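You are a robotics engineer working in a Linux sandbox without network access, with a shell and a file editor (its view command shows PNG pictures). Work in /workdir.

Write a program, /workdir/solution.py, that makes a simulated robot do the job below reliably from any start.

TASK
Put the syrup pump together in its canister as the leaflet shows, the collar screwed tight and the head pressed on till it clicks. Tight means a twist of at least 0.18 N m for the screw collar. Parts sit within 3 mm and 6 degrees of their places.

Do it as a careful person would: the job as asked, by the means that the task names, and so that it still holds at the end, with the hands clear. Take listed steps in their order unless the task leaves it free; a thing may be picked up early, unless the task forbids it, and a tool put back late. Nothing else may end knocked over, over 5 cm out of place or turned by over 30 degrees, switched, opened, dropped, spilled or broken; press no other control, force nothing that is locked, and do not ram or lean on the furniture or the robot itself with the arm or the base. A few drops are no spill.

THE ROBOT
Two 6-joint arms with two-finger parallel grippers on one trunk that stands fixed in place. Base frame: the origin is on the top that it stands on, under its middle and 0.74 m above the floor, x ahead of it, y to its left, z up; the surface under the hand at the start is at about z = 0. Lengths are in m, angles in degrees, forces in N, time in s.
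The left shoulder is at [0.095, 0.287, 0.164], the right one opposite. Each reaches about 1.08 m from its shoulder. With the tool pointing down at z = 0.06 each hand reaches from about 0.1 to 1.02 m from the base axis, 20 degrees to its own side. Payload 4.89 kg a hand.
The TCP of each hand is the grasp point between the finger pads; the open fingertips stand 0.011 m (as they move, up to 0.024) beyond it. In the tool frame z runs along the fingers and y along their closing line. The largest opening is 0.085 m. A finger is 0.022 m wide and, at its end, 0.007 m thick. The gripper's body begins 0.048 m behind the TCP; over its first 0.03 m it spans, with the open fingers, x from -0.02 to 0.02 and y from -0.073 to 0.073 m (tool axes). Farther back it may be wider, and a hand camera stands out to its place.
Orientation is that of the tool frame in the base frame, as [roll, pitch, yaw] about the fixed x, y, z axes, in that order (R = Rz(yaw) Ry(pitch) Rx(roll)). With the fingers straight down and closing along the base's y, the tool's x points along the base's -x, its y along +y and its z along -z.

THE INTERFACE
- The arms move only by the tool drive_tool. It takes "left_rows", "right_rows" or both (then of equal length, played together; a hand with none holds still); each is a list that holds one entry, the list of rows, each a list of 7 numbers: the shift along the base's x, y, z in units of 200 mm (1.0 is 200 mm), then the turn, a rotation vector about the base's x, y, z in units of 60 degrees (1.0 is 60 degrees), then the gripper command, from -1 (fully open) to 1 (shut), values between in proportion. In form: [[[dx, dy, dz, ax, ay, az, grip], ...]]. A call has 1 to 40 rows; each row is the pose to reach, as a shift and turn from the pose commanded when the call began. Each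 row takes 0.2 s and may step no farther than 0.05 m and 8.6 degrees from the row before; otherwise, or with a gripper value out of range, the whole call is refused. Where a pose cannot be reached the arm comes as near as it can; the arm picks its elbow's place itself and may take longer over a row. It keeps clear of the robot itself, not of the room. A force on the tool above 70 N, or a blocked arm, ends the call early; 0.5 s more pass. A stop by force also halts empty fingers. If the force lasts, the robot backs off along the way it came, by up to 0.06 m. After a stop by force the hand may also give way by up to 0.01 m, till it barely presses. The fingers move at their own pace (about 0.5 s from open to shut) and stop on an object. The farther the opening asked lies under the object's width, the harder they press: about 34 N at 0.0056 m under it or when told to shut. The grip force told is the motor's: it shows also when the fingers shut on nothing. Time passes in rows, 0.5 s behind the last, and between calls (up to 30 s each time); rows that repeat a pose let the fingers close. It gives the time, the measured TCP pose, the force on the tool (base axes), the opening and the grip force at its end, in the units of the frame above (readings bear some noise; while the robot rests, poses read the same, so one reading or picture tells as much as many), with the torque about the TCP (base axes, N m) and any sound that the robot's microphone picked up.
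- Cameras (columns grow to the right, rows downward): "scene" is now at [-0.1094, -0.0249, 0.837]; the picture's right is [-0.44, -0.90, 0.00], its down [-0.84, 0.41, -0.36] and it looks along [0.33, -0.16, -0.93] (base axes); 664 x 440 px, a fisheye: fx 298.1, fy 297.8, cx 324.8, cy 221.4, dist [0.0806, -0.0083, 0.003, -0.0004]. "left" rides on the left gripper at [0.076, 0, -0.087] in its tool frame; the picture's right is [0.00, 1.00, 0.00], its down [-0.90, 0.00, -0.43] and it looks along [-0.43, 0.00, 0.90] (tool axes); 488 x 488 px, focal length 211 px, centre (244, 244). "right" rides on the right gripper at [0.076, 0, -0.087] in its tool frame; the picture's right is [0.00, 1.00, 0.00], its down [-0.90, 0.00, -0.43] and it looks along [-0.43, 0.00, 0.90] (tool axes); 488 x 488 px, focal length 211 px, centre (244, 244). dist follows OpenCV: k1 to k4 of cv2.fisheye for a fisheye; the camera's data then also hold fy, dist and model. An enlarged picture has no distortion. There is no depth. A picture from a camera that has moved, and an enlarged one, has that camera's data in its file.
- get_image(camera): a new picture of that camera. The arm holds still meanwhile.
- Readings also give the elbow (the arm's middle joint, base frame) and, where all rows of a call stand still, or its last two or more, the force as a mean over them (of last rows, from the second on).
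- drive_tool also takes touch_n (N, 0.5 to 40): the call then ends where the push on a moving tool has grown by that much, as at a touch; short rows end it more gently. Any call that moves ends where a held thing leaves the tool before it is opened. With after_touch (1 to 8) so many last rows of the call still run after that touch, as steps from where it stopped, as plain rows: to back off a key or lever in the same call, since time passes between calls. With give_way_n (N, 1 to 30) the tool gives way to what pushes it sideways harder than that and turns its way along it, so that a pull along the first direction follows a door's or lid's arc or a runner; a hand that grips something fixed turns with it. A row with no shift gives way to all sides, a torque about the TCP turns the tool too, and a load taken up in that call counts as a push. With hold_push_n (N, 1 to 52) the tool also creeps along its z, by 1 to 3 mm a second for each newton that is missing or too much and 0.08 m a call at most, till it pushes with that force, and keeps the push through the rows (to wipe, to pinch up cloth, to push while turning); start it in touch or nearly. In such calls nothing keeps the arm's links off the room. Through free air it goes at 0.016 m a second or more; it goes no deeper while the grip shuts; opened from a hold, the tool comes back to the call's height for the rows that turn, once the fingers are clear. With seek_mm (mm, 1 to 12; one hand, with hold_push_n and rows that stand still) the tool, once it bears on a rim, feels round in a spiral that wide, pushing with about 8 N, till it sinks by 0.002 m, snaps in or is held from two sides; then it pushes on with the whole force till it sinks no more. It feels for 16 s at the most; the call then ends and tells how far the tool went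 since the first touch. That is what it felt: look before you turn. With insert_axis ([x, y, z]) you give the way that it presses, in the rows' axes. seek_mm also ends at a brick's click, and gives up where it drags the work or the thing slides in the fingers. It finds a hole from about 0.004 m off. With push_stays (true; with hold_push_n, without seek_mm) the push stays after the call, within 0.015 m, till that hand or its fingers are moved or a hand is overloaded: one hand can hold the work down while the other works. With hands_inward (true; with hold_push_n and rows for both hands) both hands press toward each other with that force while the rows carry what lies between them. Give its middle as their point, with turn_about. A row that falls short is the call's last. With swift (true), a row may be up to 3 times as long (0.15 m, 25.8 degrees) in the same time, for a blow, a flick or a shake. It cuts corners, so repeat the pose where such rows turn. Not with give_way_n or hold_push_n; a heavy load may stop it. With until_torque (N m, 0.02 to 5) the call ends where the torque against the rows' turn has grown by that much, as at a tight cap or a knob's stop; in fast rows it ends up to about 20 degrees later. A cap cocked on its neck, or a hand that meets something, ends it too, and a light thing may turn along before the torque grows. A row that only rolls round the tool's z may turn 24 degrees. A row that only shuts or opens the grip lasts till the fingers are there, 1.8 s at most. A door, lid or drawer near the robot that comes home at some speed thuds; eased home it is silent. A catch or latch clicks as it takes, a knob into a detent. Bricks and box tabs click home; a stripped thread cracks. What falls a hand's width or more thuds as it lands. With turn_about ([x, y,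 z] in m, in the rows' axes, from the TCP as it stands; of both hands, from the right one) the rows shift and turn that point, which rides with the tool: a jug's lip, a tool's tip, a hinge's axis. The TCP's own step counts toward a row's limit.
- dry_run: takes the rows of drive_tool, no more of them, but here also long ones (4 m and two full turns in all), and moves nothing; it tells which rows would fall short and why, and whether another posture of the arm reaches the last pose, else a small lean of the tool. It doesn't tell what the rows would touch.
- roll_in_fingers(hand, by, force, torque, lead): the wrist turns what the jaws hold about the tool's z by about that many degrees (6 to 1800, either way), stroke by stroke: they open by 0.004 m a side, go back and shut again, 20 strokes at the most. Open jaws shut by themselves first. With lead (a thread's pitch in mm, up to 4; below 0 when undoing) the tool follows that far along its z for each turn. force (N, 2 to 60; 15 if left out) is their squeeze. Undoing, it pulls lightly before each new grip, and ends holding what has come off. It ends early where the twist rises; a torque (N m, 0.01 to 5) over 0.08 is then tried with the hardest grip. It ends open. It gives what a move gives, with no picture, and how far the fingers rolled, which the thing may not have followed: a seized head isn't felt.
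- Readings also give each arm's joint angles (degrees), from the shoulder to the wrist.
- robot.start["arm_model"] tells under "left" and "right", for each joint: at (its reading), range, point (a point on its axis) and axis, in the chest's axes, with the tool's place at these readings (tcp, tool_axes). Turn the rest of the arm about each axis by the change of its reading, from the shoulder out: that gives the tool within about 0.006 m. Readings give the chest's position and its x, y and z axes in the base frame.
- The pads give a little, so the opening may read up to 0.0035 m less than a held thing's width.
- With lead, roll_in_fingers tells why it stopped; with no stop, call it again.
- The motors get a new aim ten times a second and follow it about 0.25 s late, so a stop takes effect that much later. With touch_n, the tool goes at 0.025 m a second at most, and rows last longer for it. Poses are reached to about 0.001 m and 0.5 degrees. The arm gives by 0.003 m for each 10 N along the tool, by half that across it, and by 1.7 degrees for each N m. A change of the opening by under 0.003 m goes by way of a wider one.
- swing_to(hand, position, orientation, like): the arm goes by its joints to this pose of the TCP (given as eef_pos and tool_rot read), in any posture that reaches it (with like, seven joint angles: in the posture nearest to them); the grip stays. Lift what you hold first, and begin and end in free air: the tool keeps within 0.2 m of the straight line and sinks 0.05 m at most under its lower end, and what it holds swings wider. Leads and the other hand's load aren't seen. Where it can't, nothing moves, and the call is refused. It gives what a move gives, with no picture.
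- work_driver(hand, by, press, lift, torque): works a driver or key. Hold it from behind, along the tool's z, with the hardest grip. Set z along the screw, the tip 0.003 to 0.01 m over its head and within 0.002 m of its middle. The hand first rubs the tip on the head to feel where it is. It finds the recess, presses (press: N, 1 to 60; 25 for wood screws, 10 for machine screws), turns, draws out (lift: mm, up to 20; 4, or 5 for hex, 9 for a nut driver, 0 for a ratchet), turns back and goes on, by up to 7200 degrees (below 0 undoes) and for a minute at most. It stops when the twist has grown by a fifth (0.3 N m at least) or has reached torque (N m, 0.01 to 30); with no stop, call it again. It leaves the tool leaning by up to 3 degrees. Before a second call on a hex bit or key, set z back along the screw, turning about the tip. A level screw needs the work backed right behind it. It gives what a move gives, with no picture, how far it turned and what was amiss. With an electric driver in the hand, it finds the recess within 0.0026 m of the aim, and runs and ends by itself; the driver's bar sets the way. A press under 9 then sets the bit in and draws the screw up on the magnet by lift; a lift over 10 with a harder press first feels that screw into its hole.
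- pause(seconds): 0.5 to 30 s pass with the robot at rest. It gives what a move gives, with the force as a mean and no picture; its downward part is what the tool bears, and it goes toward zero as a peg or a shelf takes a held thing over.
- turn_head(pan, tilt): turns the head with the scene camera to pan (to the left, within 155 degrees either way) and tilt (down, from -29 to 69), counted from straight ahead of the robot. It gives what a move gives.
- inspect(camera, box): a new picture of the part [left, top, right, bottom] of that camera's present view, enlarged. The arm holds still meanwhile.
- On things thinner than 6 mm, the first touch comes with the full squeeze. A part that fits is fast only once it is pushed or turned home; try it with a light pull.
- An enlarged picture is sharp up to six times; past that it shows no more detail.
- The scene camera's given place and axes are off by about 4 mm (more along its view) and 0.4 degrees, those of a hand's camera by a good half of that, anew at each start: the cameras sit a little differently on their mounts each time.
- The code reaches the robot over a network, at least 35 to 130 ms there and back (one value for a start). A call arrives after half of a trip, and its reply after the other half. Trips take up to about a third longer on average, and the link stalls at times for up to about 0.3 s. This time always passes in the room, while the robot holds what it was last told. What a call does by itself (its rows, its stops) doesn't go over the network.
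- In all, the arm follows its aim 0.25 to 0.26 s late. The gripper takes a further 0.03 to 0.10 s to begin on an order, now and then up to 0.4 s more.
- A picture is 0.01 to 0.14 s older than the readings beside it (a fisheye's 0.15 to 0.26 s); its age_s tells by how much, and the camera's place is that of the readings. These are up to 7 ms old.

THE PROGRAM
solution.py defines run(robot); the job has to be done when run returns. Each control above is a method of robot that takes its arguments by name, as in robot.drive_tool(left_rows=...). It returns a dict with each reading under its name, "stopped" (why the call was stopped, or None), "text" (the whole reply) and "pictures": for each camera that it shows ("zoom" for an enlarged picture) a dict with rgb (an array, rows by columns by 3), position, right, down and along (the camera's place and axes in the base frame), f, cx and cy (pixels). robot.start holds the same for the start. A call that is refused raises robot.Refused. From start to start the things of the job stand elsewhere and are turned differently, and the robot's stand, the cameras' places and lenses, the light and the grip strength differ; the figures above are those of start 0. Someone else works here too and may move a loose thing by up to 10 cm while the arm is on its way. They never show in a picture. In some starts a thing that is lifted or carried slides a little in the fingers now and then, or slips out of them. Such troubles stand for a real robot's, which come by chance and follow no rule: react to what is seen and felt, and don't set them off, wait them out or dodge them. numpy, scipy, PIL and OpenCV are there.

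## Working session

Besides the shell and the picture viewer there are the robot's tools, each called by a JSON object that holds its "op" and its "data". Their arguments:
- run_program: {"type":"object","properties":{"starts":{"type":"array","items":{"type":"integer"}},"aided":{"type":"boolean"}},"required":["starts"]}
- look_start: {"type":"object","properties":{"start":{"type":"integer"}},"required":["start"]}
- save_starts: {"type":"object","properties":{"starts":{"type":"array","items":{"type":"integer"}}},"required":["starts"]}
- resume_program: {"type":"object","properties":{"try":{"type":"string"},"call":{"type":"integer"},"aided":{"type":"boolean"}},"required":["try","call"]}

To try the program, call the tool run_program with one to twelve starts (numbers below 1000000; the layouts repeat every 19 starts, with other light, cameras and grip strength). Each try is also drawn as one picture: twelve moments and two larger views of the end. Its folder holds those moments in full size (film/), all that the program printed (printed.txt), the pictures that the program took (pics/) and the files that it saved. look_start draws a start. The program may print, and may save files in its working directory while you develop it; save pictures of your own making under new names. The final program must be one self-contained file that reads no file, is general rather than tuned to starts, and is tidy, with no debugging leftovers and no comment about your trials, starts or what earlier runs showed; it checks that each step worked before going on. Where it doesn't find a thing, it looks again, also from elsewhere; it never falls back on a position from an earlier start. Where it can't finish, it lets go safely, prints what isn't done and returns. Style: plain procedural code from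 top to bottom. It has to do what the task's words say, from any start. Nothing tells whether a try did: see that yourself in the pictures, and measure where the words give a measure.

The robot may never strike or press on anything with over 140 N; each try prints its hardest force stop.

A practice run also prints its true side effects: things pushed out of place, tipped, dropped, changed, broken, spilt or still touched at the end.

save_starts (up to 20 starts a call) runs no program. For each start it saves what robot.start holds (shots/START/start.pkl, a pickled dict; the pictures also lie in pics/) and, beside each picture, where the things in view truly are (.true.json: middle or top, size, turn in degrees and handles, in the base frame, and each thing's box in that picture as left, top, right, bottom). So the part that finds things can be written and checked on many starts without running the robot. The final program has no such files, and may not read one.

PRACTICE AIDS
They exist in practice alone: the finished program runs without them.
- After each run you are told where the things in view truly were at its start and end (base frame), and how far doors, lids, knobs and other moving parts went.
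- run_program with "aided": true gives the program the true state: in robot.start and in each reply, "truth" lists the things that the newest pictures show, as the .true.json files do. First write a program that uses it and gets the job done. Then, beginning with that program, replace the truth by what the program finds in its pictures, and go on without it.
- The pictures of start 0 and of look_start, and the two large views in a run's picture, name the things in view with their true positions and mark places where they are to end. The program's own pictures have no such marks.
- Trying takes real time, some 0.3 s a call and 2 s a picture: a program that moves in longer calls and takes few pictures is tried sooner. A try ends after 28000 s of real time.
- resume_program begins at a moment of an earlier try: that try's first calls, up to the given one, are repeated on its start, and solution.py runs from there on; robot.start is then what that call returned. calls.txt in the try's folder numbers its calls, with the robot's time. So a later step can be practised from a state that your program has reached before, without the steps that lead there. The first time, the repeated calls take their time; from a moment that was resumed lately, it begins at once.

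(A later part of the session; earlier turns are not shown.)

```bash
cd /workdir && cat src/g_fit.py src/h_find.py
```

```text
# ---------------------------------------------------------------- fitting a thing's outline to pictures

def outline(name, place, eye, spacing):
    """Points and tangents of the edges that a thing shows to the eye."""
    if name == "ball":
        middle = middle_of(name, place)
        return rod_outline(np.array([[*middle, *(middle + 1e-5 * unit(eye - middle)), BALL_RADIUS, 0, 0]]), eye, spacing)
    if name not in BOXES:
        return rod_outline(placed_rods(place, RODS[name]), eye, spacing)
    middle, x, y, z, half = placed_boxes(place, BOXES[name])[0]
    corners = [middle + i * half[0] * x + j * half[1] * y + half[2] * z for i, j in ((1, 1), (-1, 1), (-1, -1), (1, -1))]
    sides = [np.linspace(a, b, int(np.linalg.norm(b - a) / spacing / 2)) for a, b in zip(corners, np.roll(corners, 1, 0))]
    edges = [(side, np.tile(unit(side[-1] - side[0]), (len(side), 1))) for side in sides]
    if len(RODS[name]):
        edges.append(rod_outline(placed_rods(place, RODS[name]), eye, spacing))
    return np.vstack([edge[0] for edge in edges]), np.vstack([edge[1] for edge in edges])


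def edge_image(view, blur):
    """Brightness and hue, weighted so that a change of material counts for more than a shadow."""
    key = ("edges", 0.75 * 1.6 ** round(np.log(blur / 0.75) / np.log(1.6)))
    if key not in view:
        r, g, b = np.moveaxis(cv2.GaussianBlur(view["rgb"], (0, 0), key[1]), 2, 0)
        bright = (r + g + b) / 3
        view[key] = np.dstack([13 * np.sqrt(bright + 10), 200 * (r - g) / (bright + 40), 200 * (g - b) / (bright + 40)])
    return view[key]


def find_edges(view, points, normals, reach):
    """How far along each normal the picture's edge lies, and how strong it is."""
    offsets = np.linspace(-1.5 * reach, 1.5 * reach, 31)
    image = edge_image(view, max(0.7, 0.08 * reach / pixel_size(view, points.mean(0))))
    colours = sample(image, project(view, points[:, None] + offsets[:, None] * normals[:, None]))
    slope = np.linalg.norm(colours[:, 4:] - colours[:, :-4], axis=-1)
    offsets = offsets[2:-2]
    peaks = (slope[:, 1:-1] >= slope[:, :-2]) & (slope[:, 1:-1] > slope[:, 2:])
    worth = peaks * slope[:, 1:-1] ** 0.7 * np.exp(-0.5 * (offsets[1:-1] / reach) ** 2)
    rows, best = np.arange(len(points)), worth.argmax(1) + 1
    before, top, after = slope[rows, best - 1], slope[rows, best], slope[rows, best + 1]
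    between = np.clip(0.5 * (before - after) / (before - 2 * top + after - 1e-9), -0.5, 0.5)
    return offsets[best] + between * (offsets[1] - offsets[0]), top * peaks.any(1)


def edge_matches(name, place, view, others, reach):
    """Rows of (point, normal, offset, trust, tolerance) for the thing's outline in one view."""
    eye = view["eye"][:3, 3]
    pixel = pixel_size(view, place[:3, 3] if name in BOXES else middle_of(name, place))
    points, tangents = outline(name, place, eye, np.clip(5 * pixel, 0.0008, 0.003))
    shown = shows(view, points, others, 0.001 + 0.3 * reach)
    if shown.sum() < 5:
        return np.zeros((0, 9))
    points, reach = points[shown], max(reach, 4 * pixel)
    normals = unit(np.cross(tangents[shown], points - eye))
    offsets, strength = find_edges(view, points, normals, reach)
    return np.column_stack([points, normals, offsets, np.clip(strength / 12, 0, 1) ** 2, np.full(len(points), reach / 4)])


def solve_robustly(slopes, matches, stiffness, pull):
    """The step that best explains the edge offsets, wrong edges weighed down, held back by springs."""
    offsets, trust, tolerance = matches[:, 6:].T
    weights = trust / tolerance ** 2 / (1 + (offsets / tolerance / 3) ** 2)
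    for _ in range(7):
        normal = slopes.T @ (slopes * weights[:, None]) / 10 + np.diag(stiffness)
        step = np.linalg.solve(normal, slopes.T @ (weights * offsets) / 10 + stiffness * pull)
        weights = trust / tolerance ** 2 / (1 + ((offsets - slopes @ step) / tolerance) ** 2) ** 2
    return step


def moved(place, step, about):
    rotation = Rotation.from_rotvec(step[..., 3:]).as_matrix()
    return pose(rotation, about - rotation @ about + step[..., :3]) @ place


def agreement(matches):
    """The share of an outline that lies on edges of the pictures."""
    offsets, trust, tolerance = matches[:, 6:].T
    return (np.sqrt(trust) * np.exp(-0.5 * (offsets / tolerance) ** 2)).sum() / (len(matches) + 10)


def fit(name, guess, views, others, reaches, freedom, axes=np.eye(3)):
    """Move a thing from the guess until its outline meets the pictures' edges; gives its place and the agreement.

    freedom is how far it may well be off: m along the axes, then degrees about them."""
    place, stiffness = guess, 1 / np.concatenate([freedom[:3], np.radians(freedom[3:])]) ** 2
    pivot, axes = np.zeros(3) if name in BOXES else middle_of(name, np.eye(4)), np.kron(np.eye(2), axes)
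    for reach in reaches:
        matches = np.vstack([edge_matches(name, place, view, others, reach) for view in views])
        about = apply(place, pivot)
        slopes = np.hstack([matches[:, 3:6], np.cross(matches[:, :3] - about, matches[:, 3:6])])
        pull = np.concatenate([apply(guess, pivot) - about, np.radians(rotation_between(place, guess))])
        place = moved(place, axes @ solve_robustly(slopes @ axes, matches, stiffness, pull @ axes), about)
    return place, agreement(np.vstack([edge_matches(name, place, view, others, 0.0012) for view in views]))


def fit_mount(canister, views):
    """Fit how a camera sits on its mount together with the place of the canister that all the views show."""
    error, stiffness = np.zeros(6), 1 / np.array([0.004] * 3 + [0.006] * 3 + [0.02, 0.02, 0.002]) ** 2
    for reach in (0.012, 0.008, 0.005, 0.003, 0.002, 0.001, 0.001, 0.001):
        slopes, matches = [], []
        for view in views:
            eye = view["given"] @ moved(np.eye(4), error, np.zeros(3))
            found = edge_matches("canister", canister, {**view, "eye": eye}, solids({}), reach)
            normals, levers = found[:, 3:6], np.cross(found[:, :3] - eye[:3, 3], found[:, 3:6])
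            slopes.append(np.hstack([-normals @ eye[:3, :3], -levers @ eye[:3, :3], normals]))
            matches.append(found)
        step = solve_robustly(np.vstack(slopes), np.vstack(matches), stiffness, -np.array([*error, 0, 0, canister[2, 3]]))
        error, canister = error + step[:6], shifted(canister, step[6:])
    return moved(np.eye(4), error, np.zeros(3)), canister, [agreement(found) for found in matches]


# ---------------------------------------------------------------- finding things in pictures

MATERIAL = {"leaflet": "white", "canister": "white", "tube board": "green", "pin board": "green", "head": "orange",
            "plunger": "blue", "ring": "yellow", "barrel": "white", "collar": "black", "spring": "wire", "ball": "mirror"}
RESTING_TILTS = {"barrel": (85, 180), "spring": (0, 90), "plunger": (0, 95), "collar": (0, 90, 180), "ring": (0, 90),
                 "head": (0, 75, 180, -75)}


def ramp(values, none, full):
    return np.clip((values - none) / (full - none), 0, 1)


def square(reach):
    return np.ones((2 * max(round(reach), 1) + 1,) * 2, np.uint8)


def likeness(view, material):
    """How much each pixel looks like the material, from 0 to 1."""
    if material not in view:
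        logs = np.log(cv2.GaussianBlur(view["rgb"], (0, 0), 0.8) + 12)
        r, g, b = np.moveaxis(logs, 2, 0)
        red, yellow, bright = r - g, g - b, g - np.median(g[::4, ::4])
        green = ramp(yellow - 1.3 * red, 0.07, 0.13) * ramp(red, 0.04, 0) * ramp(b - r, 0.35, 0.25)
        grey = ramp(abs(r - b), 0.3, 0.17) * (1 - green)
        mm = view["pixels per mm"]
        contrast = cv2.morphologyEx(logs, cv2.MORPH_GRADIENT, square(1.3 * mm)).max(-1)
        shine = grey * ramp(g - cv2.blur(g, square(15 * mm).shape), -0.05, 0.15)
        wire = ramp(contrast, 0.15, 0.45) * shine
        glitter = ramp(contrast, 0.1, 0.3) * (1 - 0.7 * green)
        distance = np.hypot(*(np.indices(square(11 * mm).shape) - len(square(11 * mm)) // 2)) / mm
        disc, around = distance < 5.5, (distance > 7.5) & (distance < 11)
        patch = cv2.filter2D(glitter, -1, disc / disc.sum() - around / around.sum())
        view.update(green=green, white=grey * ramp(bright, 0, 0.25), black=grey * ramp(bright, -0.1, -0.6),
                    blue=ramp(b - r, 0.25, 0.45), orange=ramp(red - 0.4 * yellow, 0.13, 0.22),
                    yellow=ramp(yellow - 1.3 * red, 0.1, 0.25) * ramp(yellow, 0.22, 0.35),
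                    wire=cv2.morphologyEx(wire, cv2.MORPH_CLOSE, square(3.5 * mm)),
                    mirror=np.maximum(patch, 0) * ramp(cv2.filter2D(shine, -1, disc / disc.sum()), 0.05, 0.25))
    return view[material]


@lru_cache(maxsize=None)
def probes(name):
    """Points spread over the part of a thing that shows its colour."""
    if name in BOXES:
        middle, x, y, z, half = BOXES[name][0]
        return np.array([middle + i * half[0] * x + j * half[1] * y + half[2] * z
                         for i in np.linspace(-0.95, 0.95, 6) for j in np.linspace(-0.95, 0.95, 6)])
    points = []
    for rod in lathe((11, 12, 78, 78, 0), (113, 124, 63, 35, 0)) if name == "canister" else RODS[name]:
        u, v = across(unit(rod[3:6] - rod[:3]))
        count = int(np.linalg.norm(rod[3:6] - rod[:3]) / 0.003 + rod[6] / 0.002)
        for k, share in enumerate(np.linspace(0.05, 0.95, count)):
            radius = 0.82 * (rod[6] + share * (rod[7] - rod[6]))
            points.append(rod[:3] + share * (rod[3:6] - rod[:3]) + radius * (np.cos(2.4 * k) * u + np.sin(2.4 * k) * v))
    return np.array(points)


def size_of(name):
    return np.linalg.norm(probes(name) - probes(name).mean(0), axis=1).mean()


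def colour_share(name, place, places, views, others):
    """For places near this one, how much of the thing would have its colour in the pictures."""
    total, count = np.zeros(len(places)), 0.2 * len(probes(name))
    for view in views:
        points = probes(name)[shows(view, apply(place, probes(name)), others)]
        if len(points):
            total += sample(likeness(view, MATERIAL[name]), project(view, apply(places, points))).sum(1)
            count += len(points)
    return total / count


def edge_maps(view, shrink):
    """For eight directions, how near each pixel of the shrunk picture is to an edge that runs that way."""
    key = ("directions", shrink)
    if key not in view:
        image = cv2.resize(edge_image(view, 0.8), None, fx=1 / shrink, fy=1 / shrink, interpolation=cv2.INTER_AREA)
        down, right = np.gradient(image, axis=(0, 1))
        doubled = -((right + 1j * down) ** 2).sum(-1)
        strength, angle = ramp(np.sqrt(np.abs(doubled)), 1.5 * shrink ** 0.4, 6 * shrink ** 0.4), np.angle(doubled)
        maps = [(255 * strength * ramp(np.cos(angle - k * np.pi / 4), 0.6, 0.92)).astype(np.uint8) for k in range(8)]
        view[key] = np.dstack([cv2.GaussianBlur(cv2.dilate(one, np.ones((3, 3))), (0, 0), 1.3) for one in maps])
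    return view[key]


def edge_share(name, place, places, views, others, slack):
    """For places near this one, how much of the thing's outline would lie within the slack of an edge."""
    total, count = np.zeros(len(places)), 10
    for view in views:
        points, tangents = outline(name, place, view["eye"][:3, 3], size_of(name) / 6)
        shown = shows(view, points, others)
        if shown.sum() > 3:
            points, tangents = points[shown], tangents[shown]
            shrink = 1.5 ** max(round(np.log(slack / pixel_size(view, points.mean(0)) / 3) / np.log(1.5)), 0)
            maps = edge_maps(view, shrink)
            right, down = (project(view, points + 0.001 * tangents) - project(view, points)).T
            pixels = (project(view, apply(places @ np.linalg.inv(place), points)) + 0.5) / shrink
            columns, rows = np.moveaxis(np.clip(pixels, 0, [maps.shape[1] - 1, maps.shape[0] - 1]).astype(int), 2, 0)
            total += maps[rows, columns, np.round(np.arctan2(down, right) * 8 / np.pi).astype(int) % 8].sum(1) / 255
            count += len(points)
    return total / count


def best_of(name, place, places, views, others, slack):
    worth = edge_share(name, place, places, views, others, slack) * (0.2 + colour_share(name, place, places, views, others))
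    return worth.max(), places[worth.argmax()]


def home_in(name, guess, views, others, freedom, axes=np.eye(3)):
    """The place that suits the pictures best within the freedom round a guess, and how sure that is."""
    random, place = np.random.default_rng(0), guess
    slack = max(max(freedom[:3]) / 2, 0.002)
    for narrowing in (1, 0.6, 0.3):
        steps = random.normal(0, narrowing * np.array(freedom), (800, 6)) * np.linspace(0, 1, 800)[:, None] ** 0.2
        steps = steps @ np.kron(np.eye(2), axes).T
        if name != "head" and name not in BOXES:
            steps[:, 3:] -= np.outer(steps[:, 3:] @ place[:3, 2], place[:3, 2])
        places = moved(place, steps * [1, 1, 1, *np.radians([1, 1, 1])], apply(place, probes(name).mean(0)))
        place = best_of(name, place, places, views, others, slack * narrowing ** 0.5)[1]
    place, agreed = fit(name, place, views, others, np.geomspace(slack, 0.001, 5), freedom, axes)
    return place, agreed * (0.2 + colour_share(name, place, place[None], views, others)[0])


def colour_at(name, grid, views, others):
    """How much each point of a grid has the thing's colour in the pictures that show it."""
    rods, boxes = others
    values = np.array([sample(likeness(view, MATERIAL[name]), project(view, grid)) for view in views])
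    likely, shown = values.max(0) > 0.3, np.zeros(values.shape, bool)
    likely[likely] = box_distance(grid[likely], boxes) > (0.03 if name in BOXES else 0.003)
    others = (rods + [0, 0, 0, 0, 0, 0, 0.003, 0.003, -1], boxes)
    for k, view in enumerate(views):
        shown[k][likely] = np.concatenate([shows(view, part, others, 0.004) for part in np.array_split(grid[likely], 9)])
    return (values * shown).sum(0) / (shown.sum(0) + 0.7)


def floor_grid(xs, ys, others):
    """A grid of points that lie on the table or on a board."""
    grid = np.stack(np.meshgrid(xs, ys, BOARD_TOP / 2), -1)[:, :, 0]
    plates = others[1][others[1][:, 0, 2] < BOARD_TOP]
    grid[..., 2] = TABLE + BOARD_TOP * (box_distance(grid.reshape(-1, 3), plates) < 0.003).reshape(grid.shape[:2])
    return grid


def colour_spots(name, views, others, low, high):
    """The spots between two corners of the table where the thing's colour gathers, the best first."""
    size = size_of(name)
    heights = {"canister": [0.118], "leaflet": [0.133], "plunger": [0.013, 0.042]}.get(name, [0.012, 0.027])
    step = np.clip(size / 5, 0.003, 0.01)
    grid = np.stack(np.meshgrid(np.arange(low[0], high[0], step), np.arange(low[1], high[1], step), heights), -1)
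    worth = colour_at(name, grid, views, others) ** 2
    if name not in BOXES:
        worth = cv2.morphologyEx(worth, cv2.MORPH_TOPHAT, square(1.3 * RODS[name][:, 6].max() / step + 0.5))
    worth, spots = np.atleast_3d(cv2.GaussianBlur(worth, (0, 0), 0.4 * size / step)), []
    least = max(0.002, 0.2 * worth.max())
    while len(spots) < 6 and worth.max() > least:
        spots.append(grid[np.unravel_index(worth.argmax(), worth.shape)])
        worth[np.linalg.norm((grid - spots[-1])[..., :2], axis=-1) < 1.2 * size + 0.005] = 0
    return spots


def resting_guesses(name, spot, views, others):
    """For each way that the thing can rest, its best places round a spot, as (worth, place)."""
    slack = np.clip(size_of(name) / 12, 0.002, 0.008)
    steps = np.arange(-0.7 * size_of(name) - 0.003, 0.7 * size_of(name) + 0.003, 1.3 * slack)
    middles = floor_grid(spot[0] + steps, spot[1] + steps, others).reshape(-1, 3)
    rims = np.zeros((1, 3)) if name in BOXES else load_rims(name)
    guesses = []
    for tilt in RESTING_TILTS.get(name, [0]):
        yaws = range(0, 360, 8) if tilt % 180 or name == "head" else range(-44, 45, 4) if name in BOXES else [0]
        rotations = turn(UP, np.array(yaws)) @ turn([1, 0, 0], tilt)
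        places = np.array([pose(r, middles - [*(r @ probes(name).mean(0))[:2], (rims @ r[2]).min()]) for r in rotations])
        shares = colour_share(name, places[0, len(middles) // 2], places.reshape(-1, 4, 4), views, others)
        shares = shares.reshape(places.shape[:2])
        found = [best_of(name, row[share.argmax()], row[share >= 0.7 * shares.max()], views, others, slack)
                 for row, share in zip(places, shares) if share.max() >= 0.8 * shares.max()]
        found.sort(key=lambda one: -one[0])
        unlike = [one for one in found if np.linalg.norm(rotation_between(one[1], found[0][1])) > 45]
        guesses += found[:1] + unlike[:1]
    if "board" in name:
        return [(guesses[0][0], guesses[0][1] @ pose(turn(UP, angle))) for angle in range(0, 360, 90)]
    return guesses


def freedom_of(name, place):
    """How far a thing at rest may be off a guessed place; what is flat or slim cannot lean as it stands."""
    if name not in RESTING_TILTS:
        return [0.01, 0.01, 0.001, 0.01, 0.01, 3 if name in BOXES else 0.01]
    stands = name in ("spring", "plunger") and abs(place[2, 2]) > 0.95
    return [0.004] * 3 + [0.1 if stands else 8] * 3


def search(name, views, others, low, high):
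    """The best place for the thing between two corners of the table, and how sure that is."""
    spots = colour_spots(name, views, others, low, high)
    guesses = sorted((one for spot in spots for one in resting_guesses(name, spot, views, others)), key=lambda one: -one[0])
    found = [home_in(name, place, views, others, freedom_of(name, place))
             for worth, place in guesses[:5] if worth > 0.6 * guesses[0][0]]
    return max(found, key=lambda one: one[1], default=(None, 0.0))


def search_ball(views, others, low, high, tee):
    """The ball mirrors the room, so it shows as a small round patch of strong contrasts with hardly a rim."""
    step = 0.002 if high[0] - low[0] > 0.1 else 0.0005
    grid = floor_grid(np.arange(low[0], high[0], step), np.arange(low[1], high[1], step), others)
    grid[np.linalg.norm((grid - tee)[..., :2], axis=-1) < 0.01, 2] = tee[2]
    worth = colour_at("ball", grid + 1.3 * BALL_RADIUS * UP, views, others)
    best = np.unravel_index(worth.argmax(), worth.shape)
    return pose(position=grid[best]), worth[best]
```

```bash
cd /workdir && cat src/i_survey.py src/j_grip.py
```

```text
# ---------------------------------------------------------------- looking round

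TABLE_CORNERS = np.array([[0.05, -0.7], [0.72, 0.7]])
# Spots (x, y, yaw) for pictures of the whole table; the second round looks from the other side.
OVERVIEWS = ({"left": [(0.5, 0.1, 0), (0.35, 0.32, 0)], "right": [(0.35, -0.1, 0), (0.5, -0.36, 0)]},
             {"left": [(0.28, 0.08, 120), (0.4, 0.5, 120)], "right": [(0.28, -0.12, -120), (0.4, -0.5, -120)]})
SURE = 0.27


def park(cell, hand):
    if not np.allclose(tool_pose(cell, hand), PARKED[hand], atol=0.02):
        travel(cell, hand, PARKED[hand])


def rise(cell, hand, level=None):
    """Lift a hand straight up till it is above the level, or above the pump, with all that it holds."""
    now, at_hand = tool_pose(cell, hand), hand_and_load(cell, hand)
    lowest = (apply(now, at_hand[:, :3])[:, 2] - at_hand[:, 3]).min()
    goal = None
    for lift in np.arange(0.02, (level or pump_top(cell)[1][2]) + 0.04 - lowest, 0.02):
        if arm_gap(cell, hand, joints_for(hand, shifted(now, lift * UP)), at_hand, other_arm(cell, hand)) < 0.003:
            break
        goal = shifted(now, lift * UP)
    if goal is not None:
        glide(cell, hand, goal)


def set_place(cell, name, place):
    """Note where a thing is; the parts that are built in go with the canister."""
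    cell.places[name] = shifted(place, (TABLE - place[2, 3]) * UP) if name == "canister" or "board" in name else place
    if name == "canister":
        cell.places.update({part: seat_of(cell, part) for part in cell.built})
    if name == "leaflet":
        cell.far = place[0, 3] + 0.08


def find_between(cell, name, views, corners):
    if name != "ball":
        return search(name, views, all_but(cell, name), *corners)
    tee = apply(cell.places["tube board"], TEE) if "tube board" in cell.places else np.full(3, np.inf)
    return search_ball(views, all_but(cell, name), *corners, tee)


def find_at(cell, name, views, place):
    if name != "ball":
        return home_in(name, place, views, all_but(cell, name), freedom_of(name, place))
    return find_between(cell, name, views, place[:2, 3] + [[-0.008], [0.008]])


def survey(cell, names, needed):
    """Find the things in pictures of the whole table, looking again from elsewhere while one is missing."""
    views = []
    for spots in OVERVIEWS:
        for hand in SIDE:
            park(cell, OTHER[hand])
            for x, y, yaw in spots[hand]:
                travel(cell, hand, pose(turn(UP, yaw) @ POINT_DOWN, [x, y, 0.42]))
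                views.append(look_wide(cell, hand))
        names = [name for name in names if name not in cell.places or find_at(cell, name, views, cell.places[name])[1] < SURE]
        for name in names:
            if name != "canister":
                cell.places.pop(name, None)
        for name in list(names):
            place, sureness = find_between(cell, name, views, TABLE_CORNERS)
            if sureness > SURE:
                set_place(cell, name, place)
                names.remove(name)
        if not names:
            return
    if set(names) & set(needed):
        raise RuntimeError(f"not found: {', '.join(names)}")


def calibrate(cell, hand):
    """Measure how a hand's camera sits on its mount, by looking at the canister from several sides."""
    park(cell, OTHER[hand])
    middle, poses, views = middle_of("canister", cell.places["canister"]), [], []
    for lean in (45, 45, 10, 45, 10):
        def unlike(goal):
            return all(np.linalg.norm(rotation_between(goal, one)) > 70 and
                       angle_between(goal[:3, 2], one[:3, 2]) > lean - 10 for one in poses)

        if go_to_see(cell, hand, middle + 0.02 * UP, [0.32, 0.36], [lean, lean - 10], ["canister"], unlike):
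            poses.append(tool_pose(cell, hand))
            views.append(look(cell, hand, middle, 0.2))
    if len(views) < 3:
        raise RuntimeError(f"the {hand} hand cannot look round the canister")
    error, canister, agreements = fit_mount(cell.places["canister"], views)
    if min(agreements) < 0.3:
        raise RuntimeError("the canister is not where it was")
    cell.mount_error[hand] = error
    set_place(cell, "canister", canister)


def picture_of(cell, hand, name, place):
    points = apply(place, load_rims(name))
    middle = (points.min(0) + points.max(0)) / 2
    return look(cell, hand, middle, 2 * np.linalg.norm(points - middle, axis=1).max() + 0.045)


def close_views(cell, hand, name, place, leans, but):
    """Close pictures of a thing from two sides."""
    points, sights, views = load_spheres(name, place)[:, :3] + 0.003 * UP, [], []
    for _ in range(2):
        if go_to_see(cell, hand, points, [0.26, 0.31, 0.37], leans, but,
                     lambda goal: all(angle_between(goal[:3, 2], sight) > 1.5 * leans[0] for sight in sights)):
            sights.append(tool_pose(cell, hand)[:3, 2])
            views.append(picture_of(cell, hand, name, place))
    if not views:
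        raise RuntimeError(f"the {hand} hand finds no place to look at the {name} from")
    return views


def locate(cell, hand, name):
    """Measure a loose part's place from close by; gives the pictures."""
    guess = cell.places[name]
    views = close_views(cell, hand, name, guess, [20, 30, 10, 40], [name])
    corners = middle_of(name, guess)[:2] + [[-0.045], [0.045]]
    place, sureness = max(find_at(cell, name, views, guess), find_between(cell, name, views, corners), key=lambda one: one[1])
    if sureness < 0.8 * SURE:
        del cell.places[name]
        raise RuntimeError(f"the {name} is not where it was")
    cell.places[name] = place
    return views


def check_canister(cell, *hands):
    """Make sure that the canister has not been moved, as far as these hands' cameras see it; gives their pictures."""
    before, others = cell.places["canister"], all_but(cell, "canister")
    views = [picture_of(cell, hand, "canister", before) for hand in hands]
    if sum(shows(view, apply(before, probes("canister")), others).mean() for view in views) > 0.4:
        place, agreed = fit("canister", before, views, others, [0.004, 0.002, 0.001, 0.001], freedom_of("canister", before))
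        if agreed < 0.3 or np.linalg.norm(place[:3, 3] - before[:3, 3]) > 0.007:
            raise RuntimeError("the canister is not where it was")
        if all(angle_between(tool_pose(cell, hand)[:3, 2], pump_top(cell)[1] - view["eye"][:3, 3]) < 30 for hand, view in zip(hands, views)) or len(hands) > 1:
            set_place(cell, "canister", place)
    return views


def stripe_votes(cell, view):
    """For each degree round the canister: 1 where the label's orange stripe shows, -1 where it doesn't, else 0."""
    outward = turn(UP, np.arange(360))[:, :, 0]
    rings = cell.places["canister"][:3, 3] + 0.0552 * outward + np.array([0.078, 0.085, 0.092])[:, None, None] * UP
    logs = np.log(sample(view["rgb"], project(view, rings)) + 12)
    below, stripe, above = logs[..., 0] - logs[..., 1]
    facing = angle_between(outward[:, :2], (view["eye"][:3, 3] - rings[1])[:, :2]) < 75
    seen = facing & shows(view, rings[1], all_but(cell, "canister"))
    return seen * (2 * ramp(stripe - np.maximum(below, above), 0.05, 0.3) - 1)


def find_label(cell):
    """Go round the canister till its whole label shows, and turn its x axis there."""
    bearing = np.degrees(np.arctan2(cell.places["canister"][1, 0], cell.places["canister"][0, 0]))
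    for _ in range(7):
        outward = turn(UP, bearing)[:, 0]
        point = cell.places["canister"][:3, 3] + 0.058 * outward + 0.085 * UP
        for hand in sorted(SIDE, key=lambda one: (one in cell.held, -SIDE[one] * outward[1])):
            park(cell, OTHER[hand])
            if go_to_see(cell, hand, point, [0.28, 0.34], [45, 35, 25], (), lambda goal: angle_between(-goal[:2, 2], outward[:2]) < 15):
                break
        else:
            bearing += 50
            continue
        votes = stripe_votes(cell, *check_canister(cell, hand))
        covered = sum(np.roll(votes, shift) for shift in range(-36, 37))
        if covered.max() > 64:
            set_place(cell, "canister", pose(turn(UP, covered.argmax()), cell.places["canister"][:3, 3]))
            return
        bearing = covered.argmax() if covered.max() > 6 else bearing + 130
    raise RuntimeError("the canister's label was not found")


def in_barrel(cell, hand, name):
    """Look straight down the barrel: the ball brightens its dark bottom, and the spring's last coil glitters."""
    mouth = pump_top(cell)[1]
    if not go_to_see(cell, hand, mouth, [0.15, 0.18], [0], cell.built):
        raise RuntimeError(f"the {hand} hand cannot look into the barrel")
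    check_canister(cell, hand)
    view = look(cell, hand, mouth, 0.04)
    return True


def look_at_pump(cell, hand, name):
    """Where a part sits in or on the pump, or None."""
    park(cell, OTHER[hand])
    seat = seat_of(cell, name)
    if name in ("ball", "spring"):
        return seat if in_barrel(cell, hand, name) else None
    views = close_views(cell, hand, name, shifted(seat, 0.01 * UP), [50, 40, 60], [name, *cell.built])
    check_canister(cell, hand)
    found = [home_in(name, shifted(seat, lift * UP), views, all_but(cell, name), [0.002, 0.002, 0.004, 3, 3, 3]) for lift in (0, 0.012)]
    place, sureness = max(found, key=lambda one: one[1])
    return place if sureness > 0.8 * SURE else None


# ---------------------------------------------------------------- gripping

# Where a part may be held, the best first: (height on its axis, its width there, how far the fingertips reach past).
HOLDS = {"barrel": [(0.098, 0.029, 0.01), (0.066, 0.029, 0.008), (0.125, 0.029, 0.004)], "ball": [(0.007, 0.014, 0.0032)],
         "spring": [(0.034, 0.02, 0.006)], "plunger": [(0.06, 0.012, 0.004), (0.04, 0.012, 0.005), (0.007, 0.022, 0.006)],
         "collar": [(0.01, 0.0535, 0.005)], "ring": [(0.007, 0.025, 0.004)],
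         "head": [(0.02, 0.0355, 0.008), (0.005, 0.022, 0.005)]}
# How far a part's foot has to be under the pump's top for the pump to guide it.
GUIDED = {"barrel": 0.06, "ball": -0.004, "spring": 0.012, "plunger": 0.012, "collar": 0.04, "ring": 0.02, "head": 0.01}
SPARE, STANDOFF, HOVER = 0.012, 0.04, 0.03


@lru_cache(maxsize=None)
def grips_of(name):
    """The ways to hold a part, each with the tool's pose in the part's frame."""
    grips = []
    for rank, (height, width, depth) in enumerate(HOLDS[name]):
        spheres = hand_spheres(width)
        for tilt in range(-165, 181, 15):
            rotations = turn(UP, np.arange(0, 360, 10)) @ turn([0, 1, 0], tilt) @ POINT_DOWN
            for tool in pose(rotations, height * UP - (fingertip(width) - depth) * rotations[:, :, 2]):
                if (rod_distance(apply(tool, spheres[:, :3]), RODS[name]) - spheres[:, 3]).min() > -0.001:
                    grips.append(SimpleNamespace(tool=tool, width=width, tilt=tilt, cost=2 * rank + abs(tilt) / 30))
    return grips


def release_height(cell, name, in_hand, width):
    """How low the part's foot can be brought before the hand would meet the pump."""
    spheres = np.vstack([hand_spheres(width), hand_spheres(width + SPARE)])
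    centres = apply(np.linalg.inv(in_hand), spheres[:, :3])
    rods = np.vstack([placed_rods(pose(position=SEAT[part] * UP), RODS[part]) for part in cell.built])
    for height in np.arange(rods[:, 5].max() + 0.01, SEAT[name] - 0.004, -0.001):
        if (rod_distance(centres + height * UP, rods) - spheres[:, 3]).min() < 0.0025:
            break
    return height + cell.places["canister"][2, 3]


def plan_insertion(cell, hand, name, in_hand, width):
    """The tool's poses at hovering, letting go and drawing back, for the part's best turn on the pump; or None."""
    low, top = release_height(cell, name, in_hand, width), pump_top(cell)[1]
    if low > top[2] - GUIDED[name]:
        return None
    at_hand, other, choices = hand_spheres(width + SPARE), parked_arm(OTHER[hand]), []
    for yaw in [0] if name == "head" else range(0, 360, 15):
        rotation = cell.places["canister"][:3, :3] @ turn(UP, yaw)
        hover, lowest = pose(rotation, [top + HOVER * UP, [*top[:2], low]]) @ np.linalg.inv(in_hand)
        way = np.array([hover, lowest, backed(lowest, STANDOFF), backed(hover, STANDOFF)])
        joints = joints_for(hand, way)
        gap = arm_gap(cell, hand, joints, at_hand, other)
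        if gap > 0.015 and np.ptp(joints, axis=0).max() < 60:
            gap = min(gap, room_gap(cell, carried_spheres(way, at_hand), [name, *cell.built]).min())
            margin = min((joints - JOINT_LOW).min(), (JOINT_HIGH - joints).min())
            if gap > 0.015:
                choices.append((1000 * min(gap, 0.05) + min(margin, 30) - abs(joints[0, 5]) / 30, way))
    return max(choices, key=lambda one: one[0], default=(0, None))[1]


def same_places(name, place):
    """The spring and the ring are the same either way up."""
    flipped = place @ pose(turn([1, 0, 0], 180), height_of(name) * UP)
    return [place, flipped] if name in ("spring", "ring") else [place]


def held_as(name, in_hand):
    """A part's pose in the hand once the pads have centred it; the ball's axis is taken along the fingers."""
    middle, axis = middle_of(name, in_hand) * [1, 0, 1], in_hand[:3, 2]
    rotation = POINT_DOWN if name == "ball" else turn_onto(axis, axis * [1, 0, 1]) @ in_hand[:3, :3]
    return pose(rotation, middle - height_of(name) / 2 * rotation[:, 2])


def plan_pick(cell, name, hands):
    """The best (hand, place, grip) to pick a part up; grips that allow no insertion come last."""
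    choices = []
    for place in same_places(name, cell.places[name]):
        for grip in grips_of(name):
            tool = place @ grip.tool
            lean = angle_between(tool[:3, 2], -UP)
            if lean > 50 or abs(tool[2, 1]) > 0.45:
                continue
            way = np.vstack([backed(tool, np.linspace(0, STANDOFF, 5)), shifted(tool, np.outer([0.015, 0.03, 0.06], UP))])
            shutting = carried_spheres(way[:1], hand_spheres(grip.width))
            gap = min(room_gap(cell, carried_spheres(way, hand_spheres(grip.width + SPARE)), [name]).min(),
                      room_gap(cell, shutting, [name]).min() + 0.002)
            if gap > 0:
                cost = grip.cost + lean / 40 + 10 * abs(tool[2, 1]) + 0.012 / (gap + 0.001)
                cost += 3 * sum(np.allclose(tool, missed, atol=[0.3, 0.3, 0.2, 0.015]) for missed in cell.missed_grips)
                for hand in hands:
                    joints = joints_for(hand, way)
                    if np.ptp(joints, axis=0).max() < 45:
                        margin = min((joints - JOINT_LOW).min(), (JOINT_HIGH - joints).min())
                        choices.append((cost + 10 / (margin + 1) - 3 * SIDE[hand] * tool[1, 3], hand, place, grip, joints))
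    reserves, fits, parked = {}, {}, {hand: parked_arm(OTHER[hand]) for hand in hands}
    for _, hand, place, grip, joints in sorted(choices, key=lambda one: one[0]):
        gap = arm_gap(cell, hand, joints[[0, 4, -1]], hand_spheres(grip.width + SPARE), parked[hand])
        if gap > 0.003:
            kind = (hand, grip.cost, grip.tilt, id(grip) if name == "head" else 0)
            if kind not in fits:
                fits[kind] = plan_insertion(cell, hand, name, held_as(name, np.linalg.inv(grip.tool)), grip.width) is not None
            if fits[kind] and gap > 0.02:
                return hand, place, grip
            reserves.setdefault((fits[kind], round(min(gap, 0.02) / 0.005)), (hand, place, grip))
    if not reserves:
        raise RuntimeError(f"there is no room to grip the {name}")
    return reserves[max(reserves)]


def take_hold(cell, hand, name, place, grip):
    """Approach a part, make sure that it is still there and shut the fingers on it."""
    goal = place @ grip.tool
    set_opening(cell, hand, grip.width + SPARE)
    travel(cell, hand, backed(goal, STANDOFF))
    seen, sureness = find_at(cell, name, [picture_of(cell, hand, name, place)], place)
    if sureness < 0.5 * SURE or np.linalg.norm((middle_of(name, seen) - middle_of(name, place))[:2]) > 0.005:
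        raise RuntimeError(f"the {name} is not where it was")
    settle(cell, hand, backed(goal, STANDOFF), within=0.0007)
    if glide(cell, hand, goal, 0.003, touch_n=5)["stopped"] and np.linalg.norm((tool_pose(cell, hand) - goal)[:3, 3]) > 0.003:
        glide(cell, hand, backed(goal, STANDOFF))
        raise RuntimeError(f"the fingers met something on their way to the {name}")
    settle(cell, hand, goal)
    width = set_opening(cell, hand, 0)
    if not -0.004 < width - grip.width < 0.0025:
        set_opening(cell, hand, max(width, grip.width) + SPARE)
        glide(cell, hand, backed(goal, STANDOFF))
        raise RuntimeError(f"the fingers missed the {name}")
    cell.held[hand], cell.held_width[hand] = (name, held_as(name, np.linalg.inv(tool_pose(cell, hand)) @ place)), width
    cell.places.pop(name, None)
    cell.handled.add(name)


def let_go(cell, hand):
    """Open the fingers a little and draw them back; gives the place where the part was left."""
    place = tool_pose(cell, hand) @ cell.held.pop(hand)[1]
    set_opening(cell, hand, cell.held_width[hand] + SPARE + 0.004)
    glide(cell, hand, backed(tool_pose(cell, hand), STANDOFF), 0.008)
    return place


def pick_up(cell, name):
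    if name not in cell.places:
        raise RuntimeError(f"the {name} was not found")
    hand = plan_pick(cell, name, SIDE)[0]
    park(cell, OTHER[hand])
    locate(cell, hand, name)
    check_canister(cell, hand)
    _, place, grip = plan_pick(cell, name, [hand])
    cell.missed_grips.append(place @ grip.tool)
    take_hold(cell, hand, name, place, grip)
    cell.missed_grips.pop()
    glide(cell, hand, shifted(tool_pose(cell, hand), 0.03 * UP), 0.008)
    rise(cell, hand)


def watch_load(cell, hand, points, way):
    """Bring the other hand's camera to where it sees the points from the side and is out of this hand's way."""
    own_sight = np.mean(points, axis=0) - eye_pose(cell, hand, tool_pose(cell, hand))[:3, 3]
    swept = np.vstack([body_spheres(hand, joints, hand_spheres(FULL_OPENING)) for joints in joints_for(hand, way)])
    go_to_see(cell, OTHER[hand], points, [0.26, 0.32, 0.38], [60, 70, 50, 40], cell.built,
              lambda goal: 50 < angle_between(goal[:3, 2], own_sight) < 130, swept)


def measure_load(cell, hand):
    """See with both cameras how the part lies in the fingers; it may have slid."""
    name, in_hand = cell.held[hand]
    if name == "ball":
        return
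    tool, others = tool_pose(cell, hand), all_but(cell, name)
    views = [picture_of(cell, camera, name, tool @ in_hand) for camera in SIDE]
    guesses = [tool @ in_hand] + [home_in(name, tool @ in_hand, views, others, [slide, 0.0001, slide, 0.1, tilt, 1], tool[:3, :3])[0]
                                  for slide, tilt in ((0.003, 4), (0.008, 12))]
    (place, agreed), *slid = [fit(name, guess, views, others, [0.0015, 0.001], [0.001] * 3 + [0.3] * 3) for guess in guesses]
    if max(one[1] for one in slid) > agreed + 0.05:
        place = max(slid, key=lambda one: one[1])[0]
    cell.held[hand] = (name, np.linalg.inv(tool) @ place)


def plan_handover(cell, giver):
    """A pose of the giving hand in free air, and a grip of the other hand that allows the insertion; or None."""
    (name, in_hand), taker = cell.held[giver], OTHER[giver]
    lean, bearing, roll = [values.ravel() for values in np.meshgrid(range(30, 106, 15), range(0, 360, 20), range(0, 360, 30))]
    rotations = turn(UP, bearing) @ turn([0, 1, 0], lean) @ turn(UP, roll) @ POINT_DOWN
    offers = pose(rotations, [0.4, 0, 0.36] - rotations @ middle_of(name, in_hand))
    giving, giving_hand = joints_for(giver, offers), hand_spheres(opening_now(cell, giver) + SPARE)
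    choices = []
    for grip in grips_of(name):
        if abs(grip.tilt) <= 90:
            way = backed(in_hand @ grip.tool, np.linspace(0, STANDOFF, 3))
            gap = sphere_gap(np.vstack(carried_spheres(way, hand_spheres(grip.width + SPARE))), giving_hand)
            if gap > 0.003:
                choices.append((grip.cost + 0.012 / gap, grip))
    for _, grip in sorted(choices, key=lambda one: one[0]):
        taking, taking_hand = joints_for(taker, offers @ in_hand @ grip.tool), hand_spheres(grip.width + SPARE)
        joints = np.stack([giving, taking, joints_for(giver, backed(offers, 2 * STANDOFF)),
                           joints_for(taker, backed(offers @ in_hand @ grip.tool, STANDOFF))])
        margins = np.nan_to_num(np.minimum(joints - JOINT_LOW, JOINT_HIGH - joints).min((0, 2)))
        if margins.max() < 8 or plan_insertion(cell, taker, name, np.linalg.inv(grip.tool), grip.width) is None:
            continue
        for k in np.argsort(-margins)[:(margins > 8).sum()]:
            links = [np.concatenate(arm_chain(hand, one[k])[1], axis=1)[0] for hand, one in ((giver, giving), (taker, taking))]
            if min(free_gap(cell, giver, joints[0::2, k], giving_hand, links[1]),
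                   free_gap(cell, taker, joints[1::2, k], taking_hand, links[0])) > 0.025:
                return offers[k], grip
    return None


def hand_over(cell, giver):
    """Pass a part that is held the wrong way round to the other hand."""
    name, taker = cell.held[giver][0], OTHER[giver]
    plan = plan_handover(cell, giver)
    if plan is None:
        put_down(cell, giver)
        raise RuntimeError(f"the {name} could not be put in as it was held")
    offer, grip = plan
    park(cell, taker)
    travel(cell, giver, offer)
    watch_load(cell, giver, load_spheres(name, offer @ cell.held[giver][1])[:, :3], offer)
    measure_load(cell, giver)
    take_hold(cell, taker, name, tool_pose(cell, giver) @ cell.held[giver][1], grip)
    let_go(cell, giver)
    glide(cell, giver, backed(tool_pose(cell, giver), STANDOFF))
    park(cell, giver)


def put_down(cell, hand):
    """Set the held part down on the freest spot of the table."""
    name, in_hand = cell.held[hand]
    at_hand = hand_and_load(cell, hand)
    x, y, yaw = [values.ravel() for values in np.meshgrid(np.arange(0.2, 0.5, 0.03), np.arange(-0.1, 0.4, 0.03), [-90, 0, 90])]
    reach = max(apply(in_hand, load_rims(name))[:, 2].max(), fingertip(opening_now(cell, hand)))
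    spots = pose(turn(UP, yaw) @ POINT_DOWN, np.column_stack([x, SIDE[hand] * y, np.full(len(x), reach + TABLE)]))
    spheres, (rods, boxes) = carried_spheres(spots, at_hand), solids(cell.places)
    gaps = [(np.minimum(rod_distance(one[:, :3], rods), box_distance(one[:, :3], boxes)) - one[:, 3]).min() for one in spheres]
    park(cell, OTHER[hand])
    for spot in spots[np.argsort(gaps)[::-1]]:
        if arm_gap(cell, hand, joints_for(hand, backed(spot, np.array([0, STANDOFF]))), at_hand) > 0.02:
            travel(cell, hand, backed(spot, STANDOFF))
            glide(cell, hand, spot, 0.002, touch_n=3)
            cell.places[name] = let_go(cell, hand)
            rise(cell, hand)
            return
    raise RuntimeError(f"there is no room to put the {name} down")
```

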